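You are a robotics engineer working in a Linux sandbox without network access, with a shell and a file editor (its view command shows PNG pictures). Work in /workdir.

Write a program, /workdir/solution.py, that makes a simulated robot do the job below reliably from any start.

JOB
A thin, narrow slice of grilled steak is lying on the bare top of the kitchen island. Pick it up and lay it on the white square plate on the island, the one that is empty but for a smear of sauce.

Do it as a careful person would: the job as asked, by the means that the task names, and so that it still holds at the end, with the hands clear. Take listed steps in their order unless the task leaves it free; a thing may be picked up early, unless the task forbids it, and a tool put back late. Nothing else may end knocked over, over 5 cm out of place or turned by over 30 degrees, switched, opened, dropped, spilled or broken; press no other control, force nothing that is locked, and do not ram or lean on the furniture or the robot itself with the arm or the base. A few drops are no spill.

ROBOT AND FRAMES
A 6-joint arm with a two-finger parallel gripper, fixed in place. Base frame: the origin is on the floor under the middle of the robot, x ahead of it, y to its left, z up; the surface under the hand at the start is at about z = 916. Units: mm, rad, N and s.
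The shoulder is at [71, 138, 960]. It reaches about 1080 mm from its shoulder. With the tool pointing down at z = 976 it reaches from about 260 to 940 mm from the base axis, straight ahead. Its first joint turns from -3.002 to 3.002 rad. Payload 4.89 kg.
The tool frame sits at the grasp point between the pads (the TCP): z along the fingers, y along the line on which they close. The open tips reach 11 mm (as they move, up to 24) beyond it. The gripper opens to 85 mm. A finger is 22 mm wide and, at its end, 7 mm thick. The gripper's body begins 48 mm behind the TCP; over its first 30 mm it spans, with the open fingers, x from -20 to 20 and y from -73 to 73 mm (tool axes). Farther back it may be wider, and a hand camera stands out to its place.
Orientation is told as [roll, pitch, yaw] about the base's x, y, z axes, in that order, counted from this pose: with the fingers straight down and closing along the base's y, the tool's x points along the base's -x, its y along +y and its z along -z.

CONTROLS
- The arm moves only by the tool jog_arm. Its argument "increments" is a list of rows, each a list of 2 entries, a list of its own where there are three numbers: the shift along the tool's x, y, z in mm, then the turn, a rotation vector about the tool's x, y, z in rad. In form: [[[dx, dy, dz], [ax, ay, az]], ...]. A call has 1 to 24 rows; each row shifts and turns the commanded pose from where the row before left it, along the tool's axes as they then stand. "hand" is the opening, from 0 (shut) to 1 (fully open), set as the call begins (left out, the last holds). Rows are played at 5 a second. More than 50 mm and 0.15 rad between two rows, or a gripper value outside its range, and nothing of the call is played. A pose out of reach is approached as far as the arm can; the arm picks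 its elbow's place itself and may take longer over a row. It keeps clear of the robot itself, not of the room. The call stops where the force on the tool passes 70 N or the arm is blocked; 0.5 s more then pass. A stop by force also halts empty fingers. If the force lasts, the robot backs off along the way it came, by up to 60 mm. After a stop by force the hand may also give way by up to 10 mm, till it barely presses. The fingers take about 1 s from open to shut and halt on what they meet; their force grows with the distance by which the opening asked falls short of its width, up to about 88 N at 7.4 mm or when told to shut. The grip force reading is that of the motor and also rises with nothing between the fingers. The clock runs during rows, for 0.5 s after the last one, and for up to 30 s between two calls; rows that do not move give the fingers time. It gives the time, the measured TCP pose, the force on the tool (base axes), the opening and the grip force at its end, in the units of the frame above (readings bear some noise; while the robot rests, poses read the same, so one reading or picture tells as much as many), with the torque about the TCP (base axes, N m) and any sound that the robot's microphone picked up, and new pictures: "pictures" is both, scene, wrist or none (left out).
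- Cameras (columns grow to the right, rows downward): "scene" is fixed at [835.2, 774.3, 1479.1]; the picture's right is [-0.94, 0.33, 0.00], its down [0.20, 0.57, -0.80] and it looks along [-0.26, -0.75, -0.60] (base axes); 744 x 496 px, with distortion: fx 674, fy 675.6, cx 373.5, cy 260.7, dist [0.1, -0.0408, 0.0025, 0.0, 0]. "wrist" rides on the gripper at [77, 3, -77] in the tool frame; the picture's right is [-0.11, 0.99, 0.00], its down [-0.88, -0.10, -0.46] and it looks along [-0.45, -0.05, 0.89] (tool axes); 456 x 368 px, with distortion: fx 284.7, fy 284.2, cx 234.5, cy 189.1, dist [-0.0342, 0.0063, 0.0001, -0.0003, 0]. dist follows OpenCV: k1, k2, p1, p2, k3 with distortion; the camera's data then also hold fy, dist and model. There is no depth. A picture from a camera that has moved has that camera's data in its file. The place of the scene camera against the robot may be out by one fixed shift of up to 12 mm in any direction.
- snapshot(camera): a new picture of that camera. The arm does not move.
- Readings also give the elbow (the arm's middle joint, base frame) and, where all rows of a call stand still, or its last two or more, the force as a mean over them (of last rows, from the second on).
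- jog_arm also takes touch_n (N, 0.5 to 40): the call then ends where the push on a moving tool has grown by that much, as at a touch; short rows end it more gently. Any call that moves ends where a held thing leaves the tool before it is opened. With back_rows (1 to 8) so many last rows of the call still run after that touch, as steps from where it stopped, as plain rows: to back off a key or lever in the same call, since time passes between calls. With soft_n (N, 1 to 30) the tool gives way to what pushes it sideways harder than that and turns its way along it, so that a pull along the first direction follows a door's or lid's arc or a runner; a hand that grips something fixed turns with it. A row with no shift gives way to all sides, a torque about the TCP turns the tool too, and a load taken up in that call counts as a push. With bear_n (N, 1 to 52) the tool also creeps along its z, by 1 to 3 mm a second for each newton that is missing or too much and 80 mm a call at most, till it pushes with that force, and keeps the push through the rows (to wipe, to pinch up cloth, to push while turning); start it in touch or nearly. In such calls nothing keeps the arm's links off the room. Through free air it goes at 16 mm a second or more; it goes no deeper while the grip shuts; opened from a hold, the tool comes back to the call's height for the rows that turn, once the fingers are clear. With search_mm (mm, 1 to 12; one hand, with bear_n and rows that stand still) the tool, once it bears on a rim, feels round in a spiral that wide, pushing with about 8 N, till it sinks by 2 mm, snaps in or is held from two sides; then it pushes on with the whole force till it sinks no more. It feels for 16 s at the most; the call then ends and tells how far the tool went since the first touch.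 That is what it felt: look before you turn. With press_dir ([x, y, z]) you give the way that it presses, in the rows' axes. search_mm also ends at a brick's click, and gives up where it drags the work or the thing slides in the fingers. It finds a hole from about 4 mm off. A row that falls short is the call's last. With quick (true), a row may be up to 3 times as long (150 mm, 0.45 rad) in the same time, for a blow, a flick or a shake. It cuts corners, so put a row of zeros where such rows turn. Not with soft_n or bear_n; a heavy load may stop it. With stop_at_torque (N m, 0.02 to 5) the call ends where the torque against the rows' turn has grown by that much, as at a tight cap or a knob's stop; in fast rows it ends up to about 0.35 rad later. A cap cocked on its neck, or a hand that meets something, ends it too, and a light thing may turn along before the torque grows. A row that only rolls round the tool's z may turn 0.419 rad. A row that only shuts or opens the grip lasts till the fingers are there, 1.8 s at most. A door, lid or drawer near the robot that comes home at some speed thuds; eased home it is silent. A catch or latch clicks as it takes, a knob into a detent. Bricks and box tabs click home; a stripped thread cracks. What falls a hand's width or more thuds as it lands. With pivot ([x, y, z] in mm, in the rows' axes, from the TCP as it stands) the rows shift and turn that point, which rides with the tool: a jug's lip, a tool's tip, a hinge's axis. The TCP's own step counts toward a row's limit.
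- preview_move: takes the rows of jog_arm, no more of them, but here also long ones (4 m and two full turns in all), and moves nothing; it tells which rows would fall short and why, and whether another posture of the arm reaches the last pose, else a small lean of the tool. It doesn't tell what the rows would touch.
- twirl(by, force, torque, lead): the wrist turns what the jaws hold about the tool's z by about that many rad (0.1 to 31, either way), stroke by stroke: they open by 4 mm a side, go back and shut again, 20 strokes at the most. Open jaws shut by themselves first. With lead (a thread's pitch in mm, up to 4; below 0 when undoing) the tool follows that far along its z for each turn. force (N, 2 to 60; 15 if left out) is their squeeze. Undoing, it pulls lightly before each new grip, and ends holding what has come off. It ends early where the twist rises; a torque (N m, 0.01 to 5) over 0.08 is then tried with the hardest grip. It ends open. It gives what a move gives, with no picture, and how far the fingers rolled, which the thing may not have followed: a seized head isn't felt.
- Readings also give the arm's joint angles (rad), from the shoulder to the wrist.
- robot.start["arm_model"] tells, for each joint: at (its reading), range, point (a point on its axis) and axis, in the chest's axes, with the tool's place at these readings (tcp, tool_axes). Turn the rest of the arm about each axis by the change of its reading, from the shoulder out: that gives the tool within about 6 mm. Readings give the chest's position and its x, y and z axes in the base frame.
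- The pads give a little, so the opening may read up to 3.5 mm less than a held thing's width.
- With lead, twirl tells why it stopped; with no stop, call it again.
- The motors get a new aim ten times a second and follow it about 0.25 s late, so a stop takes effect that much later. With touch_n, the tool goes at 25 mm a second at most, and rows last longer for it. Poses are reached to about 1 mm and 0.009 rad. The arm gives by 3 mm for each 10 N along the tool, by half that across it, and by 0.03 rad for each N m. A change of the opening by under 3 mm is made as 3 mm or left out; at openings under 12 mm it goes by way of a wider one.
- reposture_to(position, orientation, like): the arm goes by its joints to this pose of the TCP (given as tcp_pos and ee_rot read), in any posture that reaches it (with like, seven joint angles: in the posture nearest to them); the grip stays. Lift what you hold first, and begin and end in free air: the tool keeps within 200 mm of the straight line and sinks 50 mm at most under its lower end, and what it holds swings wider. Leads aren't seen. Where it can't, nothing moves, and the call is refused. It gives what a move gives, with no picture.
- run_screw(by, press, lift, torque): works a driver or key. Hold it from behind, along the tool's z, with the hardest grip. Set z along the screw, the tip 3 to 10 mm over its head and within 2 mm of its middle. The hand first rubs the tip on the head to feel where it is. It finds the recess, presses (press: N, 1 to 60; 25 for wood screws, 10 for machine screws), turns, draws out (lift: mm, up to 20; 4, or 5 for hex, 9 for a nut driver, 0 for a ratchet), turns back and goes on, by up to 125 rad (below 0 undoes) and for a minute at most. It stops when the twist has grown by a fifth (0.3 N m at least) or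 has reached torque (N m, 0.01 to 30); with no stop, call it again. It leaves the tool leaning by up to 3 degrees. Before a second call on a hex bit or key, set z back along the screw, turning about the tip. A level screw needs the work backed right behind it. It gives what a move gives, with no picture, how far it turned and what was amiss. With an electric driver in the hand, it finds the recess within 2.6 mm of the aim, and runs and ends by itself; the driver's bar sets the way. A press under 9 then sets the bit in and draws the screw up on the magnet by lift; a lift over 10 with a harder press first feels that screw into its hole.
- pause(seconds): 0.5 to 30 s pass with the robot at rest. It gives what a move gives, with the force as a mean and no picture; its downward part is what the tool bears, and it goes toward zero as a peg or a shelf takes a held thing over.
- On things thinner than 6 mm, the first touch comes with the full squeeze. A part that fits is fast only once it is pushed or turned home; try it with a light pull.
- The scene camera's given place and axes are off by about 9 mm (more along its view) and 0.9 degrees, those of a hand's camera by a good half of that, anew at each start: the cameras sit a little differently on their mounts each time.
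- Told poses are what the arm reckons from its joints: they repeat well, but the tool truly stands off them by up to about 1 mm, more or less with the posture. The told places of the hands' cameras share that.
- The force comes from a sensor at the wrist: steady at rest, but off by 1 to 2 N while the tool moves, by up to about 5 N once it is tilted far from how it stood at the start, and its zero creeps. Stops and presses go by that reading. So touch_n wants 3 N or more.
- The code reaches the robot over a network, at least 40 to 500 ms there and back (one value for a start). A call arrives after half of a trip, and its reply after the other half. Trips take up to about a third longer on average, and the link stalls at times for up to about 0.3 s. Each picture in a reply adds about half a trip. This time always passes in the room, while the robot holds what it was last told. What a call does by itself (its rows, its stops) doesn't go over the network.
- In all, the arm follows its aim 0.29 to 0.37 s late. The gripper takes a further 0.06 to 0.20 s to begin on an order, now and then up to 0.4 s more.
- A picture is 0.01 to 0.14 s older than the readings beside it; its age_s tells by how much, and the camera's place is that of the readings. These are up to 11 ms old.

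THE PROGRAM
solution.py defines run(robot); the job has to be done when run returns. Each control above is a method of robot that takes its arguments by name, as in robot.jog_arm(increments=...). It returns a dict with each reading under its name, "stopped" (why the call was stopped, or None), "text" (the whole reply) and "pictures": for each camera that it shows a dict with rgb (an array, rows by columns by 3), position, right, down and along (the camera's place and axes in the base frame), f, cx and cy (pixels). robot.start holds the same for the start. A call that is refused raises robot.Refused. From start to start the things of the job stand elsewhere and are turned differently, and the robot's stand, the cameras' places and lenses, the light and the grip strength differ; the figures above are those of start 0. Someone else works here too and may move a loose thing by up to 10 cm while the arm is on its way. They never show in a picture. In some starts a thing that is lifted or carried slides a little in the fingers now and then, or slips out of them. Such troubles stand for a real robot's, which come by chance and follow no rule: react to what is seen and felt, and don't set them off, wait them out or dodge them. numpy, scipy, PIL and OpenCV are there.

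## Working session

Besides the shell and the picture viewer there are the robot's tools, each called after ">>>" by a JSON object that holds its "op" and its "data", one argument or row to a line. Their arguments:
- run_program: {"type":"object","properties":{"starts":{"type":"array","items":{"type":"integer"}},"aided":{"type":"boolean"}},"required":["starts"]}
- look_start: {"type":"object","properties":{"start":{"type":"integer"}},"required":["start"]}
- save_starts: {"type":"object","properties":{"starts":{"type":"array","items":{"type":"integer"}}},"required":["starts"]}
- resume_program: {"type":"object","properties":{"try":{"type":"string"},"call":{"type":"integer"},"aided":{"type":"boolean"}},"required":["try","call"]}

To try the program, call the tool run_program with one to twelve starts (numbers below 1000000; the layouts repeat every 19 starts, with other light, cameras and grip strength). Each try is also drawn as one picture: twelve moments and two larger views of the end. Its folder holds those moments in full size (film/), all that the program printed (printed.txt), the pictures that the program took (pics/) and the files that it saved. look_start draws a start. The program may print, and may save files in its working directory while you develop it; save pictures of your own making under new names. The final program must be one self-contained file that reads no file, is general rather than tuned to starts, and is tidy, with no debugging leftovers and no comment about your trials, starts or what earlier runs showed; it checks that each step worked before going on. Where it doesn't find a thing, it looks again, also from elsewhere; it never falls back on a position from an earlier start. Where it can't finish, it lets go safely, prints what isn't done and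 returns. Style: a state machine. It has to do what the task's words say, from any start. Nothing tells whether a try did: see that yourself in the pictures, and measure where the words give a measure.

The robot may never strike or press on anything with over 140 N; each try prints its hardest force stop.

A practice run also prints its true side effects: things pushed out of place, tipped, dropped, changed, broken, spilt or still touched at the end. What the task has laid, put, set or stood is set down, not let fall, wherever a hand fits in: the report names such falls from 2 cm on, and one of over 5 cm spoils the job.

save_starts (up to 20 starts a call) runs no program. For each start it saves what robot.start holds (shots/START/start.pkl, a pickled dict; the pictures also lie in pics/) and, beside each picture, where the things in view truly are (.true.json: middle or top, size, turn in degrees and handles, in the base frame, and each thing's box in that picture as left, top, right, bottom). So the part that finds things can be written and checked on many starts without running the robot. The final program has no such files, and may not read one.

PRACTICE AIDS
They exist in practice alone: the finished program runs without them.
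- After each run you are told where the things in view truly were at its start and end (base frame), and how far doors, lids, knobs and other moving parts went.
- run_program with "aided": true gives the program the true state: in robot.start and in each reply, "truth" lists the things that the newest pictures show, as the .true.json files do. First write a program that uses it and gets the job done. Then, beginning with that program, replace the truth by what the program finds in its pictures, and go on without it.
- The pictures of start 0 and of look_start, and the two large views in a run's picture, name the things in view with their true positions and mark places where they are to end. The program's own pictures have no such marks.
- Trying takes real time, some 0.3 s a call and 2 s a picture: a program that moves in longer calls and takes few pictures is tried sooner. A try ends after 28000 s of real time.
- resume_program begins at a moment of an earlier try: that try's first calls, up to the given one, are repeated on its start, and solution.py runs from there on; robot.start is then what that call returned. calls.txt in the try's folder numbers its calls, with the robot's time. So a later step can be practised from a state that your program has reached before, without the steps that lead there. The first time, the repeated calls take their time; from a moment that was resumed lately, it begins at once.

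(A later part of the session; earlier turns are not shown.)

```bash
cd /workdir && cat solution.py | sed -n '421,1000p'
```

```text
    def feel_down(self, lowest_z):
        """Sink slowly; returns whether something stopped the tool on its way."""
        rows = self.rows_to(self.xy, lowest_z, self.yaw, FEEL_STEP)
        return bool(self.jog(rows, touch_n=TOUCH_FORCE))

    def set_opening(self, opening):
        self.jog([STILL_ROW] * 2, hand=float(np.clip(opening / FULL_OPENING, 0, 1)))

    def squeeze(self):
        """Shut step by step up to the grip force; returns whether something is held."""
        asked = min(self.opening, SLICE_WIDTH)
        while asked > EMPTY_OPENING:
            asked = min(asked, self.opening) - GRIP_STEP
            self.set_opening(asked)
            if self.grip_force >= GRIP_FORCE:
                break
        return self.holding


# --------------------------------------------------------- the state machine

def note(text):
    print(f"          {text}")


class State(Enum):
    FIND_PLATE = auto()
    FIND_SLICE = auto()
    AIM = auto()
    MAKE_ROOM = auto()
    STRADDLE = auto()
    GRIP = auto()
    LIFT = auto()
    CARRY = auto()
    SET_DOWN = auto()
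    RELEASE = auto()
    RECOVER = auto()
    DONE = auto()


class Job:
    """Each state's method does its step, checks it and returns the next state. Every try
    ends by finding the plate and the slice anew; the job is done when one lies on the other."""

    def __init__(self, robot):
        self.robot = robot
        self.arm = Arm(robot)
        self.top_z = NOMINAL_TOP_Z
        self.plate = None
        self.plate_slant = None     # how the plate's measured place depends on top_z
        self.plate_in_scene = None  # its place by the scene camera, to notice it being moved
        self.piece = None
        self.sightings = 0          # how often in a row the slice was found at that place
        self.grasp = None
        self.tries = 0
        self.hang = None            # how far the held slice's underside is below the TCP
        self.off_middle = None      # how far its middle is ahead of the TCP

    def run(self):
        steps = {
            State.FIND_PLATE: self.find_plate, State.FIND_SLICE: self.find_slice,
            State.AIM: self.aim, State.MAKE_ROOM: self.make_room, State.STRADDLE: self.straddle,
            State.GRIP: self.grip, State.LIFT: self.lift, State.CARRY: self.carry,
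            State.SET_DOWN: self.set_down, State.RELEASE: self.release, State.RECOVER: self.recover,
        }
        state = State.FIND_PLATE
        for _ in range(MAX_STATES):
            print(f"{self.arm.reading['t']:6.1f} s  {state.name}")
            if state is State.DONE:
                return
            try:
                state = steps[state]()
            except (Interrupted, self.robot.Refused) as reason:
                state = self.retry(f"a move did not finish ({reason})")
        raise Unfinished("too many steps had to be repeated")

    @staticmethod
    def retry(reason, state=State.RECOVER):
        note(reason)
        return state

    # Looking

    def look_down_at(self, xy):
        """A wrist view of xy from high up."""
        z = self.top_z + LOOK_HEIGHT
        stand = np.subtract(xy, [LOOK_SETBACK, 0])
        reach = np.linalg.norm(stand)
        stand = stand * np.clip(reach, MIN_REACH + 40, MAX_REACH - 100) / reach
        self.arm.rise_to(z)
        if distance(stand, self.arm.xy) > 25:
            self.arm.move(stand, z, 0.0)
        return self.arm.look("wrist")

    def guesses(self, last, find, height, min_score):
        """Places to look for a thing: where it was last, around there in case of glare,
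        where the scene camera suggests, and failing that all over the arm's reach."""
        if last:
            yield from last.xy + np.array(SIDE_STEPS)
        tried = []
        for place in SEARCH_GRID:
            view = self.arm.look("scene")
            for seen in find(view, WORK_CENTRE, WORK_RADIUS, self.top_z + height, min_score)[:2]:
                if all(distance(seen.xy, xy) > 30 for xy in tried):
                    tried.append(seen.xy)
                    yield seen.xy
            yield np.array(place, float)

    def follow_plate(self):
        """Bring the plate's place up to date by what has changed for the scene camera;
        returns whether it has moved."""
        view, z = self.arm.look("scene"), NOMINAL_TOP_Z + PLATE_RIM_HEIGHT
        before = self.plate_in_scene
        if before is None:
            self.plate_in_scene = next(iter(find_plates(view, self.plate.xy, 70, z, 0.55)), None)
            return False
        unmoved = fit_rim(view, before.xy, 6, z, before.yaw, 1.5).score
        if unmoved > 0.8:
            return False
        found = find_plates(view, before.xy, 130, z, max(0.5, unmoved + 0.15))
        if found:
            note("the plate has moved")
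            self.plate = found[0]._replace(xy=self.plate.xy + found[0].xy - before.xy)
            self.plate_in_scene = found[0]
        return bool(found)

    def see_slice(self, view, near):
        """The slice in a wrist view, measured at the height of what it lies on."""
        z = self.top_z + SLICE_MID_HEIGHT
        found = find_slices(view, near, 190, z, 0.4)
        if found and self.bed_height(found[0]) > 2:
            found = find_slices(view, found[0].xy, 110, z + self.bed_height(found[0]), 0.4) or found
        return found[0] if found else None

    @property
    def place_is_sure(self):
        """Whether views from high up outweigh those from close by, which glare can spoil."""
        return self.sightings >= 3

    def bed_height(self, piece):
        """Mean height over the top of what the slice lies on."""
        spine = piece.xy + np.outer(np.linspace(-0.45, 0.45, 9) * SLICE_LENGTH,
                                    turn_2d(piece.yaw)[:, 0])
        return surface_height(self.plate, spine).mean()

    def felt_top_z(self):
        """The top's height by the straddling finger tips, unless they may stand on the plate."""
        return self.arm.tip_z if self.grasp.support == 0 else self.top_z

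    def sits_in_hand(self, underside_z, expected=(0.0, 0.0)):
        """Whether the slice shows between the fingers about where expected; refines off_middle."""
        arm = self.arm
        offset = slice_offset(arm.look("wrist"), arm.xy, arm.yaw, underside_z + SLICE_MID_HEIGHT)
        if offset is None:
            return False
        self.off_middle = (self.off_middle + offset[0]) / 2
        return np.all(np.abs(offset - expected) < [MAX_OFF_ALONG, MAX_OFF_ACROSS])

    def still_held(self):
        """Whether the slice is in the hand; a grip gone slack is drawn up first."""
        return self.arm.holding or self.arm.squeeze()

    # States

    def find_plate(self):
        """Look from above until the plate shows."""
        z = self.top_z + PLATE_RIM_HEIGHT
        for guess in self.guesses(self.plate, find_plates, PLATE_RIM_HEIGHT, 0.5):
            view = self.look_down_at(guess)
            for plate in find_plates(view, guess, 170, z, 0.65):
                self.plate, self.plate_slant = plate, view.slant(plate.xy, z)
                if distance(plate.xy, guess) > GOOD_VIEW_RADIUS:
                    return self.retry("a second look from right above it", State.FIND_PLATE)
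                self.plate_in_scene = None
                self.follow_plate()
                return State.FIND_SLICE
        raise Unfinished("the plate was not found")

    def find_slice(self):
        """Look from above until the slice shows, and see whether it lies on the plate's floor."""
        for guess in self.guesses(self.piece, find_slices, SLICE_MID_HEIGHT, 0.15):
            piece = self.see_slice(self.look_down_at(guess), guess)
            if piece:
                unmoved = self.piece and distance(piece.xy, self.piece.xy) < 25
                self.sightings = self.sightings + 1 if unmoved else 1
                self.piece = piece
                if distance(piece.xy, guess) > GOOD_VIEW_RADIUS:
                    return self.retry("a second look from right above it", State.FIND_SLICE)
                on_plate = square_radius(self.plate, piece.outline).max() < PLATE_FLOOR_SIDE / 2 + 8
                return State.DONE if on_plate else State.AIM
        raise Unfinished("the slice was not found")

    def aim(self):
        """Hover over the slice, measure it from close by and choose the grasp."""
        arm = self.arm
        yaw = nearest_yaw(self.piece.yaw, np.clip(arm.yaw, -0.3, 0.3))
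        arm.move(self.piece.xy, self.top_z + HOVER_HEIGHT + self.bed_height(self.piece), yaw)
        self.follow_plate()
        view = arm.look("wrist")
        piece = self.see_slice(view, arm.xy)
        if piece is None and not self.place_is_sure:
            return self.retry("the slice does not show under the hand", State.FIND_SLICE)
        piece = piece or self.piece
        self.piece = piece._replace(yaw=nearest_yaw(piece.yaw, yaw))
        if distance(piece.xy, arm.xy) > 20 or abs(self.piece.yaw - yaw) > 0.25:
            return self.retry("the slice is not where it was seen", State.AIM)
        self.tries += 1
        if self.tries > MAX_TRIES:
            raise Unfinished("the slice could not be taken and carried")
        berth = 2 + 2 * min(self.sightings, 5)  # wider with each try at the same place
        self.grasp = plan_grasp(view, self.piece, self.plate, self.top_z, berth)
        beside_plate = surface_height(self.plate, self.piece.xy) == 0
        return State.MAKE_ROOM if beside_plate and self.grasp.support > 0 else State.STRADDLE

    def make_room(self):
        """No finger fits between slice and rim: draw the slice away under the finger tips."""
        arm, piece = self.arm, self.piece
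        away = (piece.xy - self.plate.xy) / distance(piece.xy, self.plate.xy)
        bed = self.bed_height(piece)
        top_level = self.top_z + tip_length(DRAG_OPENING)
        arm.set_opening(DRAG_OPENING)
        arm.move(piece.xy, top_level + bed + FEEL_HEIGHT, piece.yaw, CAREFUL_STEP)
        if not arm.feel_down(top_level - TOP_Z_SPREAD):
            return self.retry("the fingers did not feel the slice")
        arm.move(arm.xy + DRAG_LENGTH * away, arm.z, arm.yaw, FEEL_STEP, bear_n=TOUCH_FORCE)
        arm.rise_to(self.top_z + HOVER_HEIGHT, CAREFUL_STEP)
        return State.RELEASE

    def straddle(self):
        """Lower the open fingers on both sides of the slice until their tips touch."""
        arm, grasp = self.arm, self.grasp
        bed = self.bed_height(self.piece)
        top_level = self.top_z + tip_length(grasp.opening)
        arm.set_opening(grasp.opening)
        arm.move(grasp.xy, top_level + bed + FEEL_HEIGHT, grasp.yaw, CAREFUL_STEP)
        if not arm.feel_down(top_level - TOP_Z_SPREAD - 5):
            return self.retry("the fingers felt no surface")
        if arm.tip_z > NOMINAL_TOP_Z + TOP_Z_SPREAD + grasp.support:
            return self.retry("the fingers were stopped too high")
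        planned = (self.piece.xy - grasp.xy) @ turn_2d(grasp.yaw)
        self.off_middle = planned[0]
        if not self.sits_in_hand(self.felt_top_z() + bed, planned) and not self.place_is_sure:
            return self.retry("the slice does not lie between the fingers as planned")
        return State.GRIP

    def grip(self):
        """Squeeze lightly. The height that was felt counts once the slice is found at it."""
        arm, top_z = self.arm, self.felt_top_z()
        # The tips reach farther as they shut; they are to end just clear of the surface.
        arm.move(arm.xy, arm.tip_z + tip_length(GRIP_OPENING) + 1.0, arm.yaw)
        if not arm.squeeze():
            return self.retry("the fingers shut on nothing")
        self.plate = self.plate._replace(xy=self.plate.xy + self.plate_slant * (top_z - self.top_z))
        self.top_z = top_z
        self.hang = arm.z - top_z - surface_height(self.plate, self.piece.outline).min()
        return State.LIFT

    def lift(self):
        """Raise the slice just above the rim's height, and see that it hangs well."""
        arm = self.arm
        arm.rise_to(self.top_z + self.hang + CARRY_LIFT, CAREFUL_STEP / 2)
        if not self.still_held():
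            return self.retry("the slice did not come along")
        if not self.sits_in_hand(arm.tip_z) and not self.place_is_sure:
            return self.retry("the slice does not hang by its middle")
        return State.CARRY

    def carry(self):
        """Bring the slice's middle over the plate's middle, and see that it is there."""
        arm = self.arm
        self.follow_plate()
        goal = self.plate.xy - turn_2d(arm.yaw) @ [self.off_middle, 0]
        if distance(goal, arm.xy) < 8:
            return State.SET_DOWN
        # A slice that is held off its middle droops, and has to pass higher over the rim.
        droop = min(self.off_middle ** 2 / 20, MAX_DROOP)
        arm.rise_to(self.top_z + self.hang + CARRY_LIFT + droop, CAREFUL_STEP / 2)
        arm.move(goal, arm.z, arm.yaw, CAREFUL_STEP)
        if not self.still_held():
            return self.retry("the slice has left the hand")
        if not self.sits_in_hand(arm.tip_z):
            note("the slice may have slid in the fingers")
        return State.CARRY

    def set_down(self):
        """Lower the slice until the plate's floor bears it."""
        arm = self.arm
        resting_z = self.top_z + PLATE_FLOOR_HEIGHT + self.hang
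        if not arm.feel_down(resting_z - 30):
            return self.retry("the plate was not felt")
        if arm.z > resting_z + 10:
            carry_on = arm.holding and self.follow_plate()
            return self.retry("the slice was stopped above the plate's floor",
                              State.LIFT if carry_on else State.RELEASE)
        return State.RELEASE

    def release(self):
        """Open the fingers and draw them straight up."""
        arm = self.arm
        if self.piece:
            self.piece = self.piece._replace(xy=arm.xy)
        if arm.opening < SLICE_WIDTH + 8:
            arm.set_opening(SLICE_WIDTH + 16)
        arm.rise_to(self.top_z + HOVER_HEIGHT, CAREFUL_STEP)
        arm.set_opening(FULL_OPENING)
        return State.FIND_PLATE

    def recover(self):
        """After a mishap, first put down whatever may still be between the fingers."""
        if self.arm.grip_force > EMPTY_FORCE:
            self.arm.feel_down(self.top_z)
        return State.RELEASE

    def let_go(self):
        """Leave the hand empty and clear of the work, as far as the arm can move."""
        try:
            self.recover()
            self.release()
            self.arm.rise_to(self.top_z + LOOK_HEIGHT)
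        except (Interrupted, self.robot.Refused) as reason:
            print(f"The hand could not be drawn clear ({reason}).")


def run(robot):
    job = Job(robot)
    try:
        job.run()
        print("Done: the slice lies on the plate and the hand is clear.")
    except Unfinished as reason:
        job.let_go()
        print(f"Not done: the slice has not been laid on the plate; {reason}.")
```

>>> {"op": "run_program", "data": {
  "starts": [500001,500002,500003,500004,500005,500006,500007,500008,500009,500010,500011,500012]
}}

```text
start 500001: the program ran to its end; ended at 50 s after 35 calls; force stops 0; side effects: none; picture: runs/016_start500001/film.png
truly, at the start (base frame, mm): small grilled steak middle [528.0, 309.0, 921.0]; square plate middle [725.0, 340.0, 924.0], turned -178.0 degrees; tongs middle [488.0, -236.0, 926.0], turned -16.0 degrees; raw steak middle [817.0, -195.0, 926.0]; steel meat tray middle [878.0, -198.0, 918.0], turned -3.0 degrees; fork middle [382.0, 5.0, 918.0], turned 100.0 degrees; raw steak middle [941.0, -200.0, 926.0]; leaf dish middle [765.0, 81.0, 927.0], turned -54.0 degrees
truly, at the end (base frame, mm): small grilled steak middle [725.0, 340.0, 927.0]; square plate middle [725.0, 340.0, 924.0], turned -178.0 degrees; fork middle [415.0, 297.0, 918.0], turned 96.0 degrees; bottle cap middle [927.0, 94.0, 1113.0], turned 26.0 degrees; leaf dish middle [765.0, 81.0, 927.0], turned -54.0 degrees; barbecue sauce bottle middle [927.0, 94.0, 1015.0], turned 26.0 degrees
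   0.0 s  FIND_PLATE
   9.2 s  FIND_SLICE
  13.8 s  AIM
  15.9 s  STRADDLE
  23.0 s  GRIP
  30.0 s  LIFT
  32.0 s  CARRY
  35.8 s  CARRY
  35.8 s  SET_DOWN
  40.3 s  RELEASE
  45.0 s  FIND_PLATE
  47.9 s  FIND_SLICE
  47.9 s  DONE
Done: the slice lies on the plate and the hand is clear.

start 500002: the program ran to its end; ended at 51 s after 33 calls; force stops 0; side effects: none; picture: runs/016_start500002/film.png
truly, at the start (base frame, mm): small grilled steak middle [523.0, 339.0, 927.0]; square plate middle [733.0, 392.0, 930.0], turned -78.0 degrees; fork middle [392.0, 289.0, 925.0], turned 113.0 degrees; fork middle [387.0, 0.0, 925.0], turned 86.0 degrees; leaf dish middle [771.0, 78.0, 933.0], turned -41.0 degrees; bottle cap middle [941.0, 130.0, 1119.0], turned 0.0 degrees
truly, at the end (base frame, mm): small grilled steak middle [732.0, 392.0, 933.0]; square plate middle [733.0, 392.0, 930.0], turned -78.0 degrees; fork middle [392.0, 289.0, 925.0], turned 113.0 degrees; bottle cap middle [941.0, 130.0, 1119.0], turned 0.0 degrees; leaf dish middle [771.0, 78.0, 933.0], turned -41.0 degrees; barbecue sauce bottle middle [941.0, 130.0, 1022.0], turned 0.0 degrees
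   0.0 s  FIND_PLATE
   7.1 s  FIND_SLICE
  12.3 s  AIM
  14.7 s  STRADDLE
  22.1 s  GRIP
  28.6 s  LIFT
  30.8 s  CARRY
  35.2 s  CARRY
  35.2 s  SET_DOWN
  40.1 s  RELEASE
  45.6 s  FIND_PLATE
  49.2 s  FIND_SLICE
  49.2 s  DONE
Done: the slice lies on the plate and the hand is clear.

start 500003: the program ran to its end; ended at 49 s after 33 calls; force stops 0; side effects: none; picture: runs/016_start500003/film.png
truly, at the start (base frame, mm): small grilled steak middle [532.0, 284.0, 932.0]; square plate middle [764.0, 287.0, 935.0], turned -175.0 degrees; fork middle [439.0, 267.0, 930.0], turned 139.0 degrees; fork middle [401.0, 56.0, 930.0], turned 51.0 degrees; bottle cap middle [873.0, 123.0, 1124.0], turned -55.0 degrees; leaf dish middle [703.0, 4.0, 938.0], turned -51.0 degrees; barbecue sauce bottle middle [873.0, 123.0, 1027.0], turned -55.0 degrees
truly, at the end (base frame, mm): small grilled steak middle [766.0, 288.0, 938.0]; square plate middle [764.0, 287.0, 935.0], turned -175.0 degrees; bottle cap middle [873.0, 123.0, 1124.0], turned -55.0 degrees; barbecue sauce bottle middle [873.0, 123.0, 1027.0], turned -55.0 degrees; fork middle [439.0, 267.0, 930.0], turned 139.0 degrees; leaf dish middle [703.0, 4.0, 938.0], turned -51.0 degrees; cork stopper middle [992.0, 135.0, 938.0], turned -139.0 degrees; fork middle [401.0, 56.0, 930.0], turned 51.0 degrees
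   0.0 s  FIND_PLATE
   6.8 s  FIND_SLICE
  11.9 s  AIM
  14.2 s  STRADDLE
  21.0 s  GRIP
  27.2 s  LIFT
  29.2 s  CARRY
  33.7 s  CARRY
  33.7 s  SET_DOWN
  38.4 s  RELEASE
  43.4 s  FIND_PLATE
  46.6 s  FIND_SLICE
  46.6 s  DONE
Done: the slice lies on the plate and the hand is clear.

start 500004: the program ran to its end; ended at 52 s after 33 calls; force stops 0; side effects: none; picture: runs/016_start500004/film.png
truly, at the start (base frame, mm): small grilled steak middle [531.0, 301.0, 925.0]; square plate middle [712.0, 254.0, 928.0], turned 0.0 degrees; fork middle [388.0, 338.0, 923.0], turned 91.0 degrees; fork middle [400.0, -1.0, 923.0], turned 101.0 degrees; leaf dish middle [731.0, 18.0, 931.0], turned 59.0 degrees; bottle cap middle [926.0, 156.0, 1117.0], turned -59.0 degrees
truly, at the end (base frame, mm): small grilled steak middle [713.0, 252.0, 931.0]; square plate middle [712.0, 254.0, 928.0], turned 0.0 degrees; bottle cap middle [926.0, 156.0, 1117.0], turned -59.0 degrees; leaf dish middle [731.0, 18.0, 931.0], turned 59.0 degrees; barbecue sauce bottle middle [926.0, 156.0, 1020.0], turned -59.0 degrees; fork middle [388.0, 338.0, 923.0], turned 91.0 degrees; fork middle [400.0, -1.0, 923.0], turned 101.0 degrees
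   0.0 s  FIND_PLATE
   6.4 s  FIND_SLICE
  11.7 s  AIM
  14.5 s  STRADDLE
  22.2 s  GRIP
  28.9 s  LIFT
  31.1 s  CARRY
  35.3 s  CARRY
  35.3 s  SET_DOWN
  40.4 s  RELEASE
  46.1 s  FIND_PLATE
  49.7 s  FIND_SLICE
  49.7 s  DONE
Done: the slice lies on the plate and the hand is clear.

start 500005: the program ran to its end; ended at 53 s after 34 calls; force stops 0; side effects: none; picture: runs/016_start500005/film.png
truly, at the start (base frame, mm): small grilled steak middle [487.0, 443.0, 926.0]; square plate middle [685.0, 453.0, 929.0], turned 92.0 degrees; fork middle [394.0, 475.0, 923.0], turned 93.0 degrees
truly, at the end (base frame, mm): small grilled steak middle [685.0, 457.0, 932.0]; square plate middle [685.0, 453.0, 929.0], turned 92.0 degrees; bottle cap middle [859.0, 301.0, 1118.0], turned 38.0 degrees; fork middle [394.0, 475.0, 923.0], turned 93.0 degrees; barbecue sauce bottle middle [859.0, 301.0, 1020.0], turned 38.0 degrees; fork middle [370.0, 194.0, 923.0], turned 117.0 degrees; leaf dish middle [773.0, 138.0, 932.0], turned -38.0 degrees
   0.0 s  FIND_PLATE
   9.5 s  FIND_SLICE
  14.2 s  AIM
  16.6 s  STRADDLE
  24.1 s  GRIP
  30.4 s  LIFT
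  32.4 s  CARRY
  36.7 s  CARRY
  36.7 s  SET_DOWN
  41.4 s  RELEASE
  47.1 s  FIND_PLATE
  50.5 s  FIND_SLICE
  50.5 s  DONE
Done: the slice lies on the plate and the hand is clear.

start 500006: the program ran to its end; ended at 54 s after 34 calls; force stops 0; side effects: none; picture: runs/016_start500006/film.png
truly, at the start (base frame, mm): small grilled steak middle [518.0, 390.0, 916.0]; square plate middle [713.0, 341.0, 919.0], turned 90.0 degrees; fork middle [432.0, 399.0, 913.0], turned 83.0 degrees
truly, at the end (base frame, mm): small grilled steak middle [718.0, 341.0, 922.0]; square plate middle [713.0, 341.0, 919.0], turned 90.0 degrees; fork middle [432.0, 399.0, 913.0], turned 83.0 degrees; barbecue sauce bottle middle [916.0, 200.0, 1010.0], turned -45.0 degrees; leaf dish middle [809.0, 126.0, 922.0], turned 56.0 degrees; fork middle [417.0, 110.0, 913.0], turned 113.0 degrees; cork stopper middle [991.0, 293.0, 921.0], turned -133.0 degrees
   0.0 s  FIND_PLATE
   7.9 s  FIND_SLICE
  12.7 s  AIM
  15.1 s  STRADDLE
  23.5 s  GRIP
  31.8 s  LIFT
  33.9 s  CARRY
  38.6 s  CARRY
  38.6 s  SET_DOWN
  43.0 s  RELEASE
  48.4 s  FIND_PLATE
  51.6 s  FIND_SLICE
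  51.6 s  DONE
Done: the slice lies on the plate and the hand is clear.

start 500007: the program ran to its end; ended at 53 s after 35 calls; force stops 0; side effects: none; picture: runs/016_start500007/film.png
truly, at the start (base frame, mm): small grilled steak middle [497.0, 356.0, 916.0]; square plate middle [735.0, 391.0, 919.0], turned -115.0 degrees; tongs middle [505.0, -187.0, 921.0], turned -49.0 degrees; fork middle [361.0, 26.0, 914.0], turned 63.0 degrees; raw steak middle [800.0, -140.0, 921.0]; leaf dish middle [748.0, 136.0, 922.0], turned -28.0 degrees; steel meat tray middle [861.0, -141.0, 913.0], turned -1.0 degrees; bottle cap middle [919.0, 186.0, 1108.0], turned -20.0 degrees
truly, at the end (base frame, mm): small grilled steak middle [742.0, 396.0, 922.0]; square plate middle [735.0, 391.0, 919.0], turned -115.0 degrees; bottle cap middle [919.0, 186.0, 1108.0], turned -20.0 degrees; fork middle [386.0, 367.0, 914.0], turned 53.0 degrees; leaf dish middle [748.0, 136.0, 922.0], turned -28.0 degrees; barbecue sauce bottle middle [919.0, 186.0, 1010.0], turned -20.0 degrees; cork stopper middle [969.0, 254.0, 921.0], turned -133.0 degrees
   0.0 s  FIND_PLATE
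   9.6 s  FIND_SLICE
  15.0 s  AIM
  17.0 s  STRADDLE
  24.0 s  GRIP
  32.8 s  LIFT
  34.8 s  CARRY
  39.2 s  CARRY
  39.2 s  SET_DOWN
  43.3 s  RELEASE
  48.3 s  FIND_PLATE
  51.1 s  FIND_SLICE
  51.1 s  DONE
Done: the slice lies on the plate and the hand is clear.

start 500008: the program ran to its end; ended at 53 s after 34 calls; force stops 0; side effects: none; picture: runs/016_start500008/film.png
truly, at the start (base frame, mm): small grilled steak middle [553.0, 342.0, 922.0]; square plate middle [744.0, 360.0, 925.0], turned -2.0 degrees; fork middle [416.0, 46.0, 919.0], turned 91.0 degrees; leaf dish middle [759.0, 68.0, 928.0], turned -13.0 degrees; tongs middle [514.0, -102.0, 927.0], turned 11.0 degrees; fork middle [415.0, 410.0, 919.0], turned 70.0 degrees; bottle cap middle [907.0, 157.0, 1114.0], turned 6.0 degrees; barbecue sauce bottle middle [907.0, 157.0, 1016.0], turned 6.0 degrees
truly, at the end (base frame, mm): small grilled steak middle [747.0, 355.0, 928.0]; square plate middle [744.0, 360.0, 925.0], turned -2.0 degrees; bottle cap middle [907.0, 157.0, 1114.0], turned 6.0 degrees; fork middle [415.0, 410.0, 919.0], turned 70.0 degrees; barbecue sauce bottle middle [907.0, 157.0, 1016.0], turned 6.0 degrees; leaf dish middle [759.0, 68.0, 928.0], turned -13.0 degrees
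   0.0 s  FIND_PLATE
   8.5 s  FIND_SLICE
  13.4 s  AIM
  15.8 s  STRADDLE
  23.7 s  GRIP
  30.7 s  LIFT
  32.8 s  CARRY
  37.0 s  CARRY
  37.0 s  SET_DOWN
  41.9 s  RELEASE
  47.5 s  FIND_PLATE
  50.8 s  FIND_SLICE
  50.8 s  DONE
Done: the slice lies on the plate and the hand is clear.

start 500009: the program ran to its end; ended at 54 s after 34 calls; force stops 0; side effects: none; picture: runs/016_start500009/film.png
truly, at the start (base frame, mm): small grilled steak middle [468.0, 392.0, 927.0]; square plate middle [694.0, 423.0, 930.0], turned 90.0 degrees; leaf dish middle [705.0, 108.0, 933.0], turned 14.0 degrees; fork middle [345.0, 158.0, 924.0], turned 84.0 degrees; tongs middle [468.0, -131.0, 932.0], turned 58.0 degrees; raw steak middle [813.0, -75.0, 933.0]; bottle cap middle [868.0, 317.0, 1119.0], turned -53.0 degrees; fork middle [345.0, 386.0, 924.0], turned 79.0 degrees; barbecue sauce bottle middle [868.0, 317.0, 1021.0], turned -53.0 degrees; steel meat tray middle [874.0, -71.0, 925.0], turned 4.0 degrees
truly, at the end (base frame, mm): small grilled steak middle [697.0, 425.0, 933.0]; square plate middle [694.0, 423.0, 930.0], turned 90.0 degrees; bottle cap middle [868.0, 317.0, 1119.0], turned -53.0 degrees; barbecue sauce bottle middle [868.0, 317.0, 1021.0], turned -53.0 degrees; fork middle [345.0, 386.0, 924.0], turned 79.0 degrees; leaf dish middle [705.0, 108.0, 933.0], turned 14.0 degrees; cork stopper middle [947.0, 331.0, 932.0], turned -128.0 degrees
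   0.0 s  FIND_PLATE
   8.8 s  FIND_SLICE
  14.0 s  AIM
  16.6 s  STRADDLE
  24.2 s  GRIP
  30.8 s  LIFT
  32.9 s  CARRY
  37.8 s  CARRY
  37.8 s  SET_DOWN
  42.4 s  RELEASE
  48.0 s  FIND_PLATE
  51.5 s  FIND_SLICE
  51.5 s  DONE
Done: the slice lies on the plate and the hand is clear.

start 500010: the program ran to its end; ended at 45 s after 34 calls; force stops 0; side effects: none; picture: runs/016_start500010/film.png
truly, at the start (base frame, mm): small grilled steak middle [564.0, 368.0, 924.0]; square plate middle [755.0, 375.0, 927.0], turned 81.0 degrees; fork middle [449.0, 415.0, 921.0], turned 149.0 degrees; fork middle [438.0, 112.0, 921.0], turned 107.0 degrees
truly, at the end (base frame, mm): small grilled steak middle [759.0, 378.0, 930.0]; square plate middle [755.0, 375.0, 927.0], turned 81.0 degrees; bottle cap middle [957.0, 200.0, 1116.0], turned -64.0 degrees; fork middle [449.0, 415.0, 921.0], turned 149.0 degrees; barbecue sauce bottle middle [957.0, 200.0, 1018.0], turned -64.0 degrees; leaf dish middle [802.0, 105.0, 930.0], turned -43.0 degrees; fork middle [438.0, 112.0, 921.0], turned 107.0 degrees; cork stopper middle [1042.0, 294.0, 929.0], turned -130.0 degrees
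   0.0 s  FIND_PLATE
   6.5 s  FIND_SLICE
  10.6 s  AIM
  12.6 s  STRADDLE
  18.9 s  GRIP
  26.3 s  LIFT
  28.2 s  CARRY
  31.8 s  CARRY
  31.8 s  SET_DOWN
  35.9 s  RELEASE
  40.6 s  FIND_PLATE
  43.8 s  FIND_SLICE
  43.8 s  DONE
Done: the slice lies on the plate and the hand is clear.

start 500011: the program ran to its end; ended at 52 s after 34 calls; force stops 0; side effects: none; picture: runs/016_start500011/film.png
truly, at the start (base frame, mm): small grilled steak middle [511.0, 392.0, 918.0]; square plate middle [728.0, 418.0, 921.0], turned -175.0 degrees; leaf dish middle [777.0, 81.0, 924.0], turned 63.0 degrees; tongs middle [585.0, -109.0, 923.0], turned 50.0 degrees; bottle cap middle [878.0, 266.0, 1110.0], turned -2.0 degrees; raw steak middle [819.0, -101.0, 923.0]; fork middle [407.0, 135.0, 915.0], turned 96.0 degrees; barbecue sauce bottle middle [878.0, 266.0, 1012.0], turned -2.0 degrees; steel meat tray middle [881.0, -101.0, 915.0], turned -1.0 degrees; raw steak middle [944.0, -102.0, 923.0]
truly, at the end (base frame, mm): small grilled steak middle [732.0, 420.0, 924.0]; square plate middle [728.0, 418.0, 921.0], turned -175.0 degrees; bottle cap middle [878.0, 266.0, 1110.0], turned -2.0 degrees; barbecue sauce bottle middle [878.0, 266.0, 1012.0], turned -2.0 degrees; fork middle [399.0, 434.0, 915.0], turned 71.0 degrees; cork stopper middle [984.0, 294.0, 923.0], turned -133.0 degrees; leaf dish middle [777.0, 81.0, 924.0], turned 63.0 degrees
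   0.0 s  FIND_PLATE
   8.9 s  FIND_SLICE
  14.0 s  AIM
  16.4 s  STRADDLE
  24.1 s  GRIP
  30.3 s  LIFT
  32.5 s  CARRY
  37.0 s  CARRY
  37.0 s  SET_DOWN
  41.7 s  RELEASE
  47.0 s  FIND_PLATE
  50.4 s  FIND_SLICE
  50.4 s  DONE
Done: the slice lies on the plate and the hand is clear.

start 500012: the program ran to its end; ended at 42 s after 33 calls; force stops 0; side effects: none; picture: runs/016_start500012/film.png
truly, at the start (base frame, mm): small grilled steak middle [499.0, 393.0, 930.0]; square plate middle [690.0, 431.0, 933.0], turned 109.0 degrees; fork middle [390.0, 348.0, 927.0], turned 79.0 degrees; fork middle [403.0, 145.0, 927.0], turned 75.0 degrees
truly, at the end (base frame, mm): small grilled steak middle [692.0, 435.0, 936.0]; square plate middle [690.0, 431.0, 933.0], turned 109.0 degrees; fork middle [390.0, 348.0, 927.0], turned 79.0 degrees; bottle cap middle [897.0, 245.0, 1121.0], turned 29.0 degrees; barbecue sauce bottle middle [897.0, 245.0, 1024.0], turned 29.0 degrees; fork middle [403.0, 145.0, 927.0], turned 75.0 degrees
   0.0 s  FIND_PLATE
   7.0 s  FIND_SLICE
  10.7 s  AIM
  12.7 s  STRADDLE
  18.7 s  GRIP
  24.1 s  LIFT
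  26.0 s  CARRY
  29.5 s  CARRY
  29.5 s  SET_DOWN
  33.5 s  RELEASE
  38.3 s  FIND_PLATE
  41.2 s  FIND_SLICE
  41.2 s  DONE
Done: the slice lies on the plate and the hand is clear.
```

>>> {"op": "run_program", "data": {
  "starts": [500013,500014,500015,500016,500017,500018,500019,612345,723456,834567,945678,987654]
}}

```text
start 500013: the program ran to its end; ended at 59 s after 34 calls; force stops 0; side effects: none; picture: runs/017_start500013/film.png
truly, at the start (base frame, mm): small grilled steak middle [590.0, 297.0, 928.0]; square plate middle [768.0, 260.0, 931.0], turned -84.0 degrees; fork middle [426.0, -38.0, 925.0], turned 106.0 degrees; tongs middle [506.0, -170.0, 933.0], turned 3.0 degrees; leaf dish middle [778.0, -26.0, 934.0], turned 48.0 degrees; fork middle [479.0, 341.0, 925.0], turned 45.0 degrees; bottle cap middle [927.0, 83.0, 1120.0], turned 19.0 degrees
truly, at the end (base frame, mm): small grilled steak middle [769.0, 262.0, 934.0]; square plate middle [768.0, 260.0, 931.0], turned -84.0 degrees; bottle cap middle [927.0, 83.0, 1120.0], turned 19.0 degrees; fork middle [479.0, 341.0, 925.0], turned 45.0 degrees; barbecue sauce bottle middle [927.0, 83.0, 1022.0], turned 19.0 degrees; leaf dish middle [778.0, -26.0, 934.0], turned 48.0 degrees
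   0.0 s  FIND_PLATE
   9.2 s  FIND_SLICE
  15.2 s  AIM
  18.0 s  STRADDLE
  26.4 s  GRIP
  33.7 s  LIFT
  36.0 s  CARRY
  40.9 s  CARRY
  40.9 s  SET_DOWN
  46.5 s  RELEASE
  52.3 s  FIND_PLATE
  56.0 s  FIND_SLICE
  56.0 s  DONE
Done: the slice lies on the plate and the hand is clear.

start 500014: the program ran to its end; ended at 54 s after 35 calls; force stops 0; side effects: none; picture: runs/017_start500014/film.png
truly, at the start (base frame, mm): small grilled steak middle [529.0, 287.0, 924.0]; square plate middle [726.0, 318.0, 927.0], turned 76.0 degrees; fork middle [437.0, 338.0, 921.0], turned 37.0 degrees; fork middle [385.0, 3.0, 921.0], turned 79.0 degrees; tongs middle [450.0, -156.0, 929.0], turned 28.0 degrees
truly, at the end (base frame, mm): small grilled steak middle [728.0, 315.0, 930.0]; square plate middle [726.0, 318.0, 927.0], turned 76.0 degrees; fork middle [437.0, 338.0, 921.0], turned 37.0 degrees; bottle cap middle [941.0, 33.0, 1115.0], turned -20.0 degrees
   0.0 s  FIND_PLATE
   8.6 s  FIND_SLICE
  13.6 s  AIM
  16.1 s  STRADDLE
  23.8 s  GRIP
  31.9 s  LIFT
  34.0 s  CARRY
  38.5 s  CARRY
  38.5 s  SET_DOWN
  42.8 s  RELEASE
  48.2 s  FIND_PLATE
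  51.5 s  FIND_SLICE
  51.5 s  DONE
Done: the slice lies on the plate and the hand is clear.

start 500015: the program ran to its end; ended at 55 s after 34 calls; force stops 0; side effects: none; picture: runs/017_start500015/film.png
truly, at the start (base frame, mm): small grilled steak middle [554.0, 380.0, 927.0]; square plate middle [714.0, 319.0, 930.0], turned -3.0 degrees; tongs middle [497.0, -161.0, 932.0], turned -56.0 degrees; fork middle [427.0, 124.0, 925.0], turned 129.0 degrees; raw steak middle [828.0, -133.0, 933.0]; leaf dish middle [824.0, 117.0, 933.0], turned 21.0 degrees; steel meat tray middle [890.0, -137.0, 925.0], turned -5.0 degrees; bottle cap middle [892.0, 213.0, 1119.0], turned -37.0 degrees
truly, at the end (base frame, mm): small grilled steak middle [716.0, 319.0, 933.0]; square plate middle [714.0, 319.0, 930.0], turned -3.0 degrees; bottle cap middle [892.0, 213.0, 1119.0], turned -37.0 degrees; barbecue sauce bottle middle [892.0, 213.0, 1021.0], turned -37.0 degrees; fork middle [441.0, 432.0, 925.0], turned 116.0 degrees; leaf dish middle [824.0, 117.0, 933.0], turned 21.0 degrees; fork middle [427.0, 124.0, 925.0], turned 129.0 degrees
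   0.0 s  FIND_PLATE
   9.1 s  FIND_SLICE
  14.2 s  AIM
  16.9 s  STRADDLE
  24.5 s  GRIP
  32.4 s  LIFT
  34.6 s  CARRY
  38.7 s  CARRY
  38.7 s  SET_DOWN
  43.3 s  RELEASE
  48.9 s  FIND_PLATE
  52.4 s  FIND_SLICE
  52.4 s  DONE
Done: the slice lies on the plate and the hand is clear.

start 500016: the program ran to its end; ended at 56 s after 35 calls; force stops 0; side effects: none; picture: runs/017_start500016/film.png
truly, at the start (base frame, mm): small grilled steak middle [507.0, 361.0, 915.0]; square plate middle [742.0, 396.0, 918.0], turned 99.0 degrees; tongs middle [563.0, -128.0, 921.0], turned -9.0 degrees; fork middle [402.0, 102.0, 913.0], turned 94.0 degrees; raw steak middle [809.0, -136.0, 921.0]; leaf dish middle [793.0, 113.0, 921.0], turned -6.0 degrees; steel meat tray middle [870.0, -137.0, 913.0], turned -1.0 degrees; bottle cap middle [884.0, 224.0, 1107.0], turned -67.0 degrees; barbecue sauce bottle middle [884.0, 224.0, 1010.0], turned -67.0 degrees; raw steak middle [933.0, -138.0, 921.0]
truly, at the end (base frame, mm): small grilled steak middle [747.0, 389.0, 921.0]; square plate middle [742.0, 396.0, 918.0], turned 99.0 degrees; bottle cap middle [884.0, 224.0, 1107.0], turned -67.0 degrees; barbecue sauce bottle middle [884.0, 224.0, 1010.0], turned -67.0 degrees; fork middle [372.0, 327.0, 913.0], turned 65.0 degrees; leaf dish middle [793.0, 113.0, 921.0], turned -6.0 degrees; cork stopper middle [979.0, 257.0, 921.0], turned -133.0 degrees
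   0.0 s  FIND_PLATE
   9.6 s  FIND_SLICE
  15.0 s  AIM
  17.4 s  STRADDLE
  25.6 s  GRIP
  32.4 s  LIFT
  36.0 s  CARRY
  40.9 s  CARRY
  40.9 s  SET_DOWN
  45.3 s  RELEASE
  50.5 s  FIND_PLATE
  53.9 s  FIND_SLICE
  53.9 s  DONE
Done: the slice lies on the plate and the hand is clear.

start 500017: the program ran to its end; ended at 49 s after 33 calls; force stops 0; side effects: none; picture: runs/017_start500017/film.png
truly, at the start (base frame, mm): small grilled steak middle [457.0, 467.0, 929.0]; square plate middle [645.0, 458.0, 932.0], turned 16.0 degrees; tongs middle [543.0, -54.0, 935.0], turned 24.0 degrees; raw steak middle [809.0, 5.0, 935.0]; leaf dish middle [764.0, 189.0, 935.0], turned 37.0 degrees; steel meat tray middle [871.0, 11.0, 927.0], turned 5.0 degrees; fork middle [348.0, 228.0, 927.0], turned 98.0 degrees
truly, at the end (base frame, mm): small grilled steak middle [646.0, 460.0, 936.0]; square plate middle [645.0, 458.0, 932.0], turned 16.0 degrees; bottle cap middle [892.0, 309.0, 1121.0], turned -34.0 degrees; fork middle [308.0, 488.0, 927.0], turned 108.0 degrees; fork middle [348.0, 228.0, 927.0], turned 98.0 degrees; barbecue sauce bottle middle [892.0, 309.0, 1024.0], turned -34.0 degrees; leaf dish middle [764.0, 189.0, 935.0], turned 37.0 degrees
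   0.0 s  FIND_PLATE
   9.1 s  FIND_SLICE
  14.3 s  AIM
  17.5 s  STRADDLE
  23.9 s  GRIP
  29.7 s  LIFT
  31.6 s  CARRY
  35.2 s  CARRY
  35.2 s  SET_DOWN
  39.1 s  RELEASE
  43.9 s  FIND_PLATE
  47.1 s  FIND_SLICE
  47.1 s  DONE
Done: the slice lies on the plate and the hand is clear.

start 500018: the program ran to its end; ended at 46 s after 34 calls; force stops 0; side effects: none; picture: runs/017_start500018/film.png
truly, at the start (base frame, mm): small grilled steak middle [550.0, 358.0, 930.0]; square plate middle [735.0, 397.0, 933.0], turned -163.0 degrees; fork middle [445.0, 387.0, 928.0], turned 66.0 degrees; fork middle [446.0, 71.0, 928.0], turned 147.0 degrees
truly, at the end (base frame, mm): small grilled steak middle [736.0, 397.0, 936.0]; square plate middle [735.0, 397.0, 933.0], turned -163.0 degrees; fork middle [445.0, 387.0, 928.0], turned 66.0 degrees; barbecue sauce bottle middle [933.0, 223.0, 1025.0], turned -61.0 degrees; leaf dish middle [801.0, 145.0, 936.0], turned -8.0 degrees
   0.0 s  FIND_PLATE
   8.2 s  FIND_SLICE
  12.6 s  AIM
  14.7 s  STRADDLE
  21.1 s  GRIP
  26.8 s  LIFT
  28.8 s  CARRY
  32.4 s  CARRY
  32.4 s  SET_DOWN
  36.2 s  RELEASE
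  41.2 s  FIND_PLATE
  44.4 s  FIND_SLICE
  44.4 s  DONE
Done: the slice lies on the plate and the hand is clear.

start 500019: the program ran to its end; ended at 51 s after 34 calls; force stops 0; side effects: none; picture: runs/017_start500019/film.png
truly, at the start (base frame, mm): small grilled steak middle [513.0, 356.0, 919.0]; square plate middle [684.0, 363.0, 922.0], turned -91.0 degrees; fork middle [416.0, 118.0, 917.0], turned 86.0 degrees; tongs middle [497.0, -107.0, 925.0], turned -43.0 degrees; leaf dish middle [773.0, 50.0, 925.0], turned -35.0 degrees; fork middle [410.0, 367.0, 917.0], turned 68.0 degrees; bottle cap middle [891.0, 224.0, 1111.0], turned 14.0 degrees; barbecue sauce bottle middle [891.0, 224.0, 1014.0], turned 14.0 degrees; raw steak middle [812.0, -142.0, 925.0]
truly, at the end (base frame, mm): small grilled steak middle [683.0, 368.0, 925.0]; square plate middle [684.0, 363.0, 922.0], turned -91.0 degrees; fork middle [410.0, 367.0, 917.0], turned 68.0 degrees; bottle cap middle [891.0, 224.0, 1111.0], turned 14.0 degrees; barbecue sauce bottle middle [891.0, 224.0, 1014.0], turned 14.0 degrees; fork middle [416.0, 118.0, 917.0], turned 86.0 degrees; leaf dish middle [773.0, 50.0, 925.0], turned -35.0 degrees
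   0.0 s  FIND_PLATE
   8.6 s  FIND_SLICE
  13.3 s  AIM
  15.7 s  STRADDLE
  23.4 s  GRIP
  29.9 s  LIFT
  31.9 s  CARRY
  35.9 s  CARRY
  35.9 s  SET_DOWN
  40.3 s  RELEASE
  45.7 s  FIND_PLATE
  49.1 s  FIND_SLICE
  49.1 s  DONE
Done: the slice lies on the plate and the hand is clear.

start 612345: the program ran to its end; ended at 56 s after 33 calls; force stops 0; side effects: none; picture: runs/017_start612345/film.png
truly, at the start (base frame, mm): small grilled steak middle [457.0, 467.0, 929.0]; square plate middle [645.0, 458.0, 932.0], turned 16.0 degrees; tongs middle [543.0, -54.0, 935.0], turned 24.0 degrees; raw steak middle [809.0, 5.0, 935.0]; fork middle [348.0, 228.0, 927.0], turned 98.0 degrees
truly, at the end (base frame, mm): small grilled steak middle [646.0, 452.0, 936.0]; square plate middle [645.0, 458.0, 932.0], turned 16.0 degrees; fork middle [308.0, 488.0, 927.0], turned 108.0 degrees; barbecue sauce bottle middle [892.0, 309.0, 1024.0], turned -34.0 degrees; fork middle [348.0, 228.0, 927.0], turned 98.0 degrees; leaf dish middle [764.0, 189.0, 935.0], turned 37.0 degrees; cork stopper middle [937.0, 414.0, 935.0], turned -127.0 degrees
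   0.0 s  FIND_PLATE
   8.7 s  FIND_SLICE
  14.1 s  AIM
  17.0 s  STRADDLE
  25.2 s  GRIP
  32.1 s  LIFT
  34.3 s  CARRY
  39.1 s  CARRY
  39.1 s  SET_DOWN
  44.1 s  RELEASE
  49.7 s  FIND_PLATE
  53.2 s  FIND_SLICE
  53.2 s  DONE
Done: the slice lies on the plate and the hand is clear.

start 723456: the program ran to its end; ended at 54 s after 34 calls; force stops 0; side effects: none; picture: runs/017_start723456/film.png
truly, at the start (base frame, mm): small grilled steak middle [507.0, 361.0, 915.0]; square plate middle [742.0, 396.0, 918.0], turned 99.0 degrees; tongs middle [563.0, -128.0, 921.0], turned -9.0 degrees; fork middle [402.0, 102.0, 913.0], turned 94.0 degrees; leaf dish middle [793.0, 113.0, 921.0], turned -6.0 degrees; raw steak middle [809.0, -136.0, 921.0]; steel meat tray middle [870.0, -137.0, 913.0], turned -1.0 degrees; bottle cap middle [884.0, 224.0, 1107.0], turned -67.0 degrees; barbecue sauce bottle middle [884.0, 224.0, 1010.0], turned -67.0 degrees; raw steak middle [933.0, -138.0, 921.0]; fork middle [372.0, 327.0, 913.0], turned 65.0 degrees
truly, at the end (base frame, mm): small grilled steak middle [742.0, 401.0, 921.0]; square plate middle [742.0, 396.0, 918.0], turned 99.0 degrees; bottle cap middle [884.0, 224.0, 1107.0], turned -67.0 degrees; barbecue sauce bottle middle [884.0, 224.0, 1010.0], turned -67.0 degrees; fork middle [372.0, 327.0, 913.0], turned 65.0 degrees; leaf dish middle [793.0, 113.0, 921.0], turned -6.0 degrees; cork stopper middle [979.0, 257.0, 921.0], turned -133.0 degrees
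   0.0 s  FIND_PLATE
   9.5 s  FIND_SLICE
  14.6 s  AIM
  17.0 s  STRADDLE
  25.1 s  GRIP
  31.5 s  LIFT
  33.6 s  CARRY
  38.2 s  CARRY
  38.2 s  SET_DOWN
  43.2 s  RELEASE
  48.5 s  FIND_PLATE
  51.8 s  FIND_SLICE
  51.8 s  DONE
Done: the slice lies on the plate and the hand is clear.

start 834567: the program ran to its end; ended at 52 s after 33 calls; force stops 0; side effects: none; picture: runs/017_start834567/film.png
truly, at the start (base frame, mm): small grilled steak middle [555.0, 379.0, 927.0]; square plate middle [714.0, 319.0, 930.0], turned -3.0 degrees; fork middle [427.0, 123.0, 925.0], turned 129.0 degrees; fork middle [441.0, 432.0, 925.0], turned 116.0 degrees; bottle cap middle [892.0, 213.0, 1119.0], turned -37.0 degrees; leaf dish middle [824.0, 117.0, 933.0], turned 21.0 degrees; barbecue sauce bottle middle [892.0, 213.0, 1021.0], turned -37.0 degrees
truly, at the end (base frame, mm): small grilled steak middle [714.0, 316.0, 933.0]; square plate middle [714.0, 319.0, 930.0], turned -3.0 degrees; bottle cap middle [892.0, 213.0, 1119.0], turned -37.0 degrees; barbecue sauce bottle middle [892.0, 213.0, 1021.0], turned -37.0 degrees; fork middle [441.0, 432.0, 925.0], turned 116.0 degrees; leaf dish middle [824.0, 117.0, 933.0], turned 21.0 degrees; fork middle [427.0, 123.0, 925.0], turned 129.0 degrees
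   0.0 s  FIND_PLATE
   6.7 s  FIND_SLICE
  11.9 s  AIM
  14.6 s  STRADDLE
  22.1 s  GRIP
  29.3 s  LIFT
  31.4 s  CARRY
  35.4 s  CARRY
  35.4 s  SET_DOWN
  40.4 s  RELEASE
  45.8 s  FIND_PLATE
  49.2 s  FIND_SLICE
  49.2 s  DONE
Done: the slice lies on the plate and the hand is clear.

start 945678: the program ran to its end; ended at 53 s after 34 calls; force stops 0; side effects: none; picture: runs/017_start945678/film.png
truly, at the start (base frame, mm): small grilled steak middle [529.0, 287.0, 924.0]; square plate middle [726.0, 318.0, 927.0], turned 76.0 degrees; tongs middle [450.0, -156.0, 929.0], turned 28.0 degrees; fork middle [385.0, 3.0, 921.0], turned 79.0 degrees; leaf dish middle [765.0, -52.0, 929.0], turned 21.0 degrees; raw steak middle [787.0, -233.0, 929.0]; steel meat tray middle [848.0, -240.0, 921.0], turned -6.0 degrees; bottle cap middle [941.0, 33.0, 1115.0], turned -21.0 degrees
truly, at the end (base frame, mm): small grilled steak middle [732.0, 315.0, 930.0]; square plate middle [727.0, 318.0, 927.0], turned 76.0 degrees; fork middle [437.0, 338.0, 921.0], turned 37.0 degrees
   0.0 s  FIND_PLATE
   9.2 s  FIND_SLICE
  14.0 s  AIM
  16.4 s  STRADDLE
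  24.1 s  GRIP
  31.3 s  LIFT
  33.3 s  CARRY
  37.4 s  CARRY
  37.4 s  SET_DOWN
  42.1 s  RELEASE
  47.2 s  FIND_PLATE
  51.3 s  FIND_SLICE
  51.3 s  DONE
Done: the slice lies on the plate and the hand is clear.

start 987654: the program ran to its end; ended at 65 s after 50 calls; force stops 0; side effects: none; picture: runs/017_start987654/film.png
truly, at the start (base frame, mm): small grilled steak middle [513.0, 356.0, 919.0]; square plate middle [685.0, 363.0, 922.0], turned -91.0 degrees; fork middle [410.0, 366.0, 917.0], turned 68.0 degrees; fork middle [416.0, 118.0, 917.0], turned 86.0 degrees; bottle cap middle [891.0, 224.0, 1111.0], turned 14.0 degrees; leaf dish middle [773.0, 50.0, 925.0], turned -35.0 degrees; barbecue sauce bottle middle [891.0, 224.0, 1014.0], turned 14.0 degrees
truly, at the end (base frame, mm): small grilled steak middle [687.0, 360.0, 925.0]; square plate middle [685.0, 363.0, 922.0], turned -91.0 degrees; fork middle [410.0, 366.0, 917.0], turned 68.0 degrees; bottle cap middle [891.0, 224.0, 1111.0], turned 14.0 degrees; barbecue sauce bottle middle [891.0, 224.0, 1014.0], turned 14.0 degrees; fork middle [416.0, 118.0, 917.0], turned 86.0 degrees; leaf dish middle [773.0, 50.0, 925.0], turned -35.0 degrees
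   0.0 s  FIND_PLATE
   7.5 s  FIND_SLICE
  11.4 s  AIM
  13.7 s  STRADDLE
  20.5 s  GRIP
          a move did not finish (stopped in row 1: the held thing left the tool; the commanded pose is now the measured one)
  21.6 s  RECOVER
  21.6 s  RELEASE
  24.5 s  FIND_PLATE
  27.6 s  FIND_SLICE
  30.6 s  AIM
  32.7 s  STRADDLE
  39.5 s  GRIP
  45.9 s  LIFT
  47.9 s  CARRY
  51.1 s  CARRY
  51.1 s  SET_DOWN
  55.3 s  RELEASE
  60.4 s  FIND_PLATE
  63.3 s  FIND_SLICE
  63.3 s  DONE
Done: the slice lies on the plate and the hand is clear.
```

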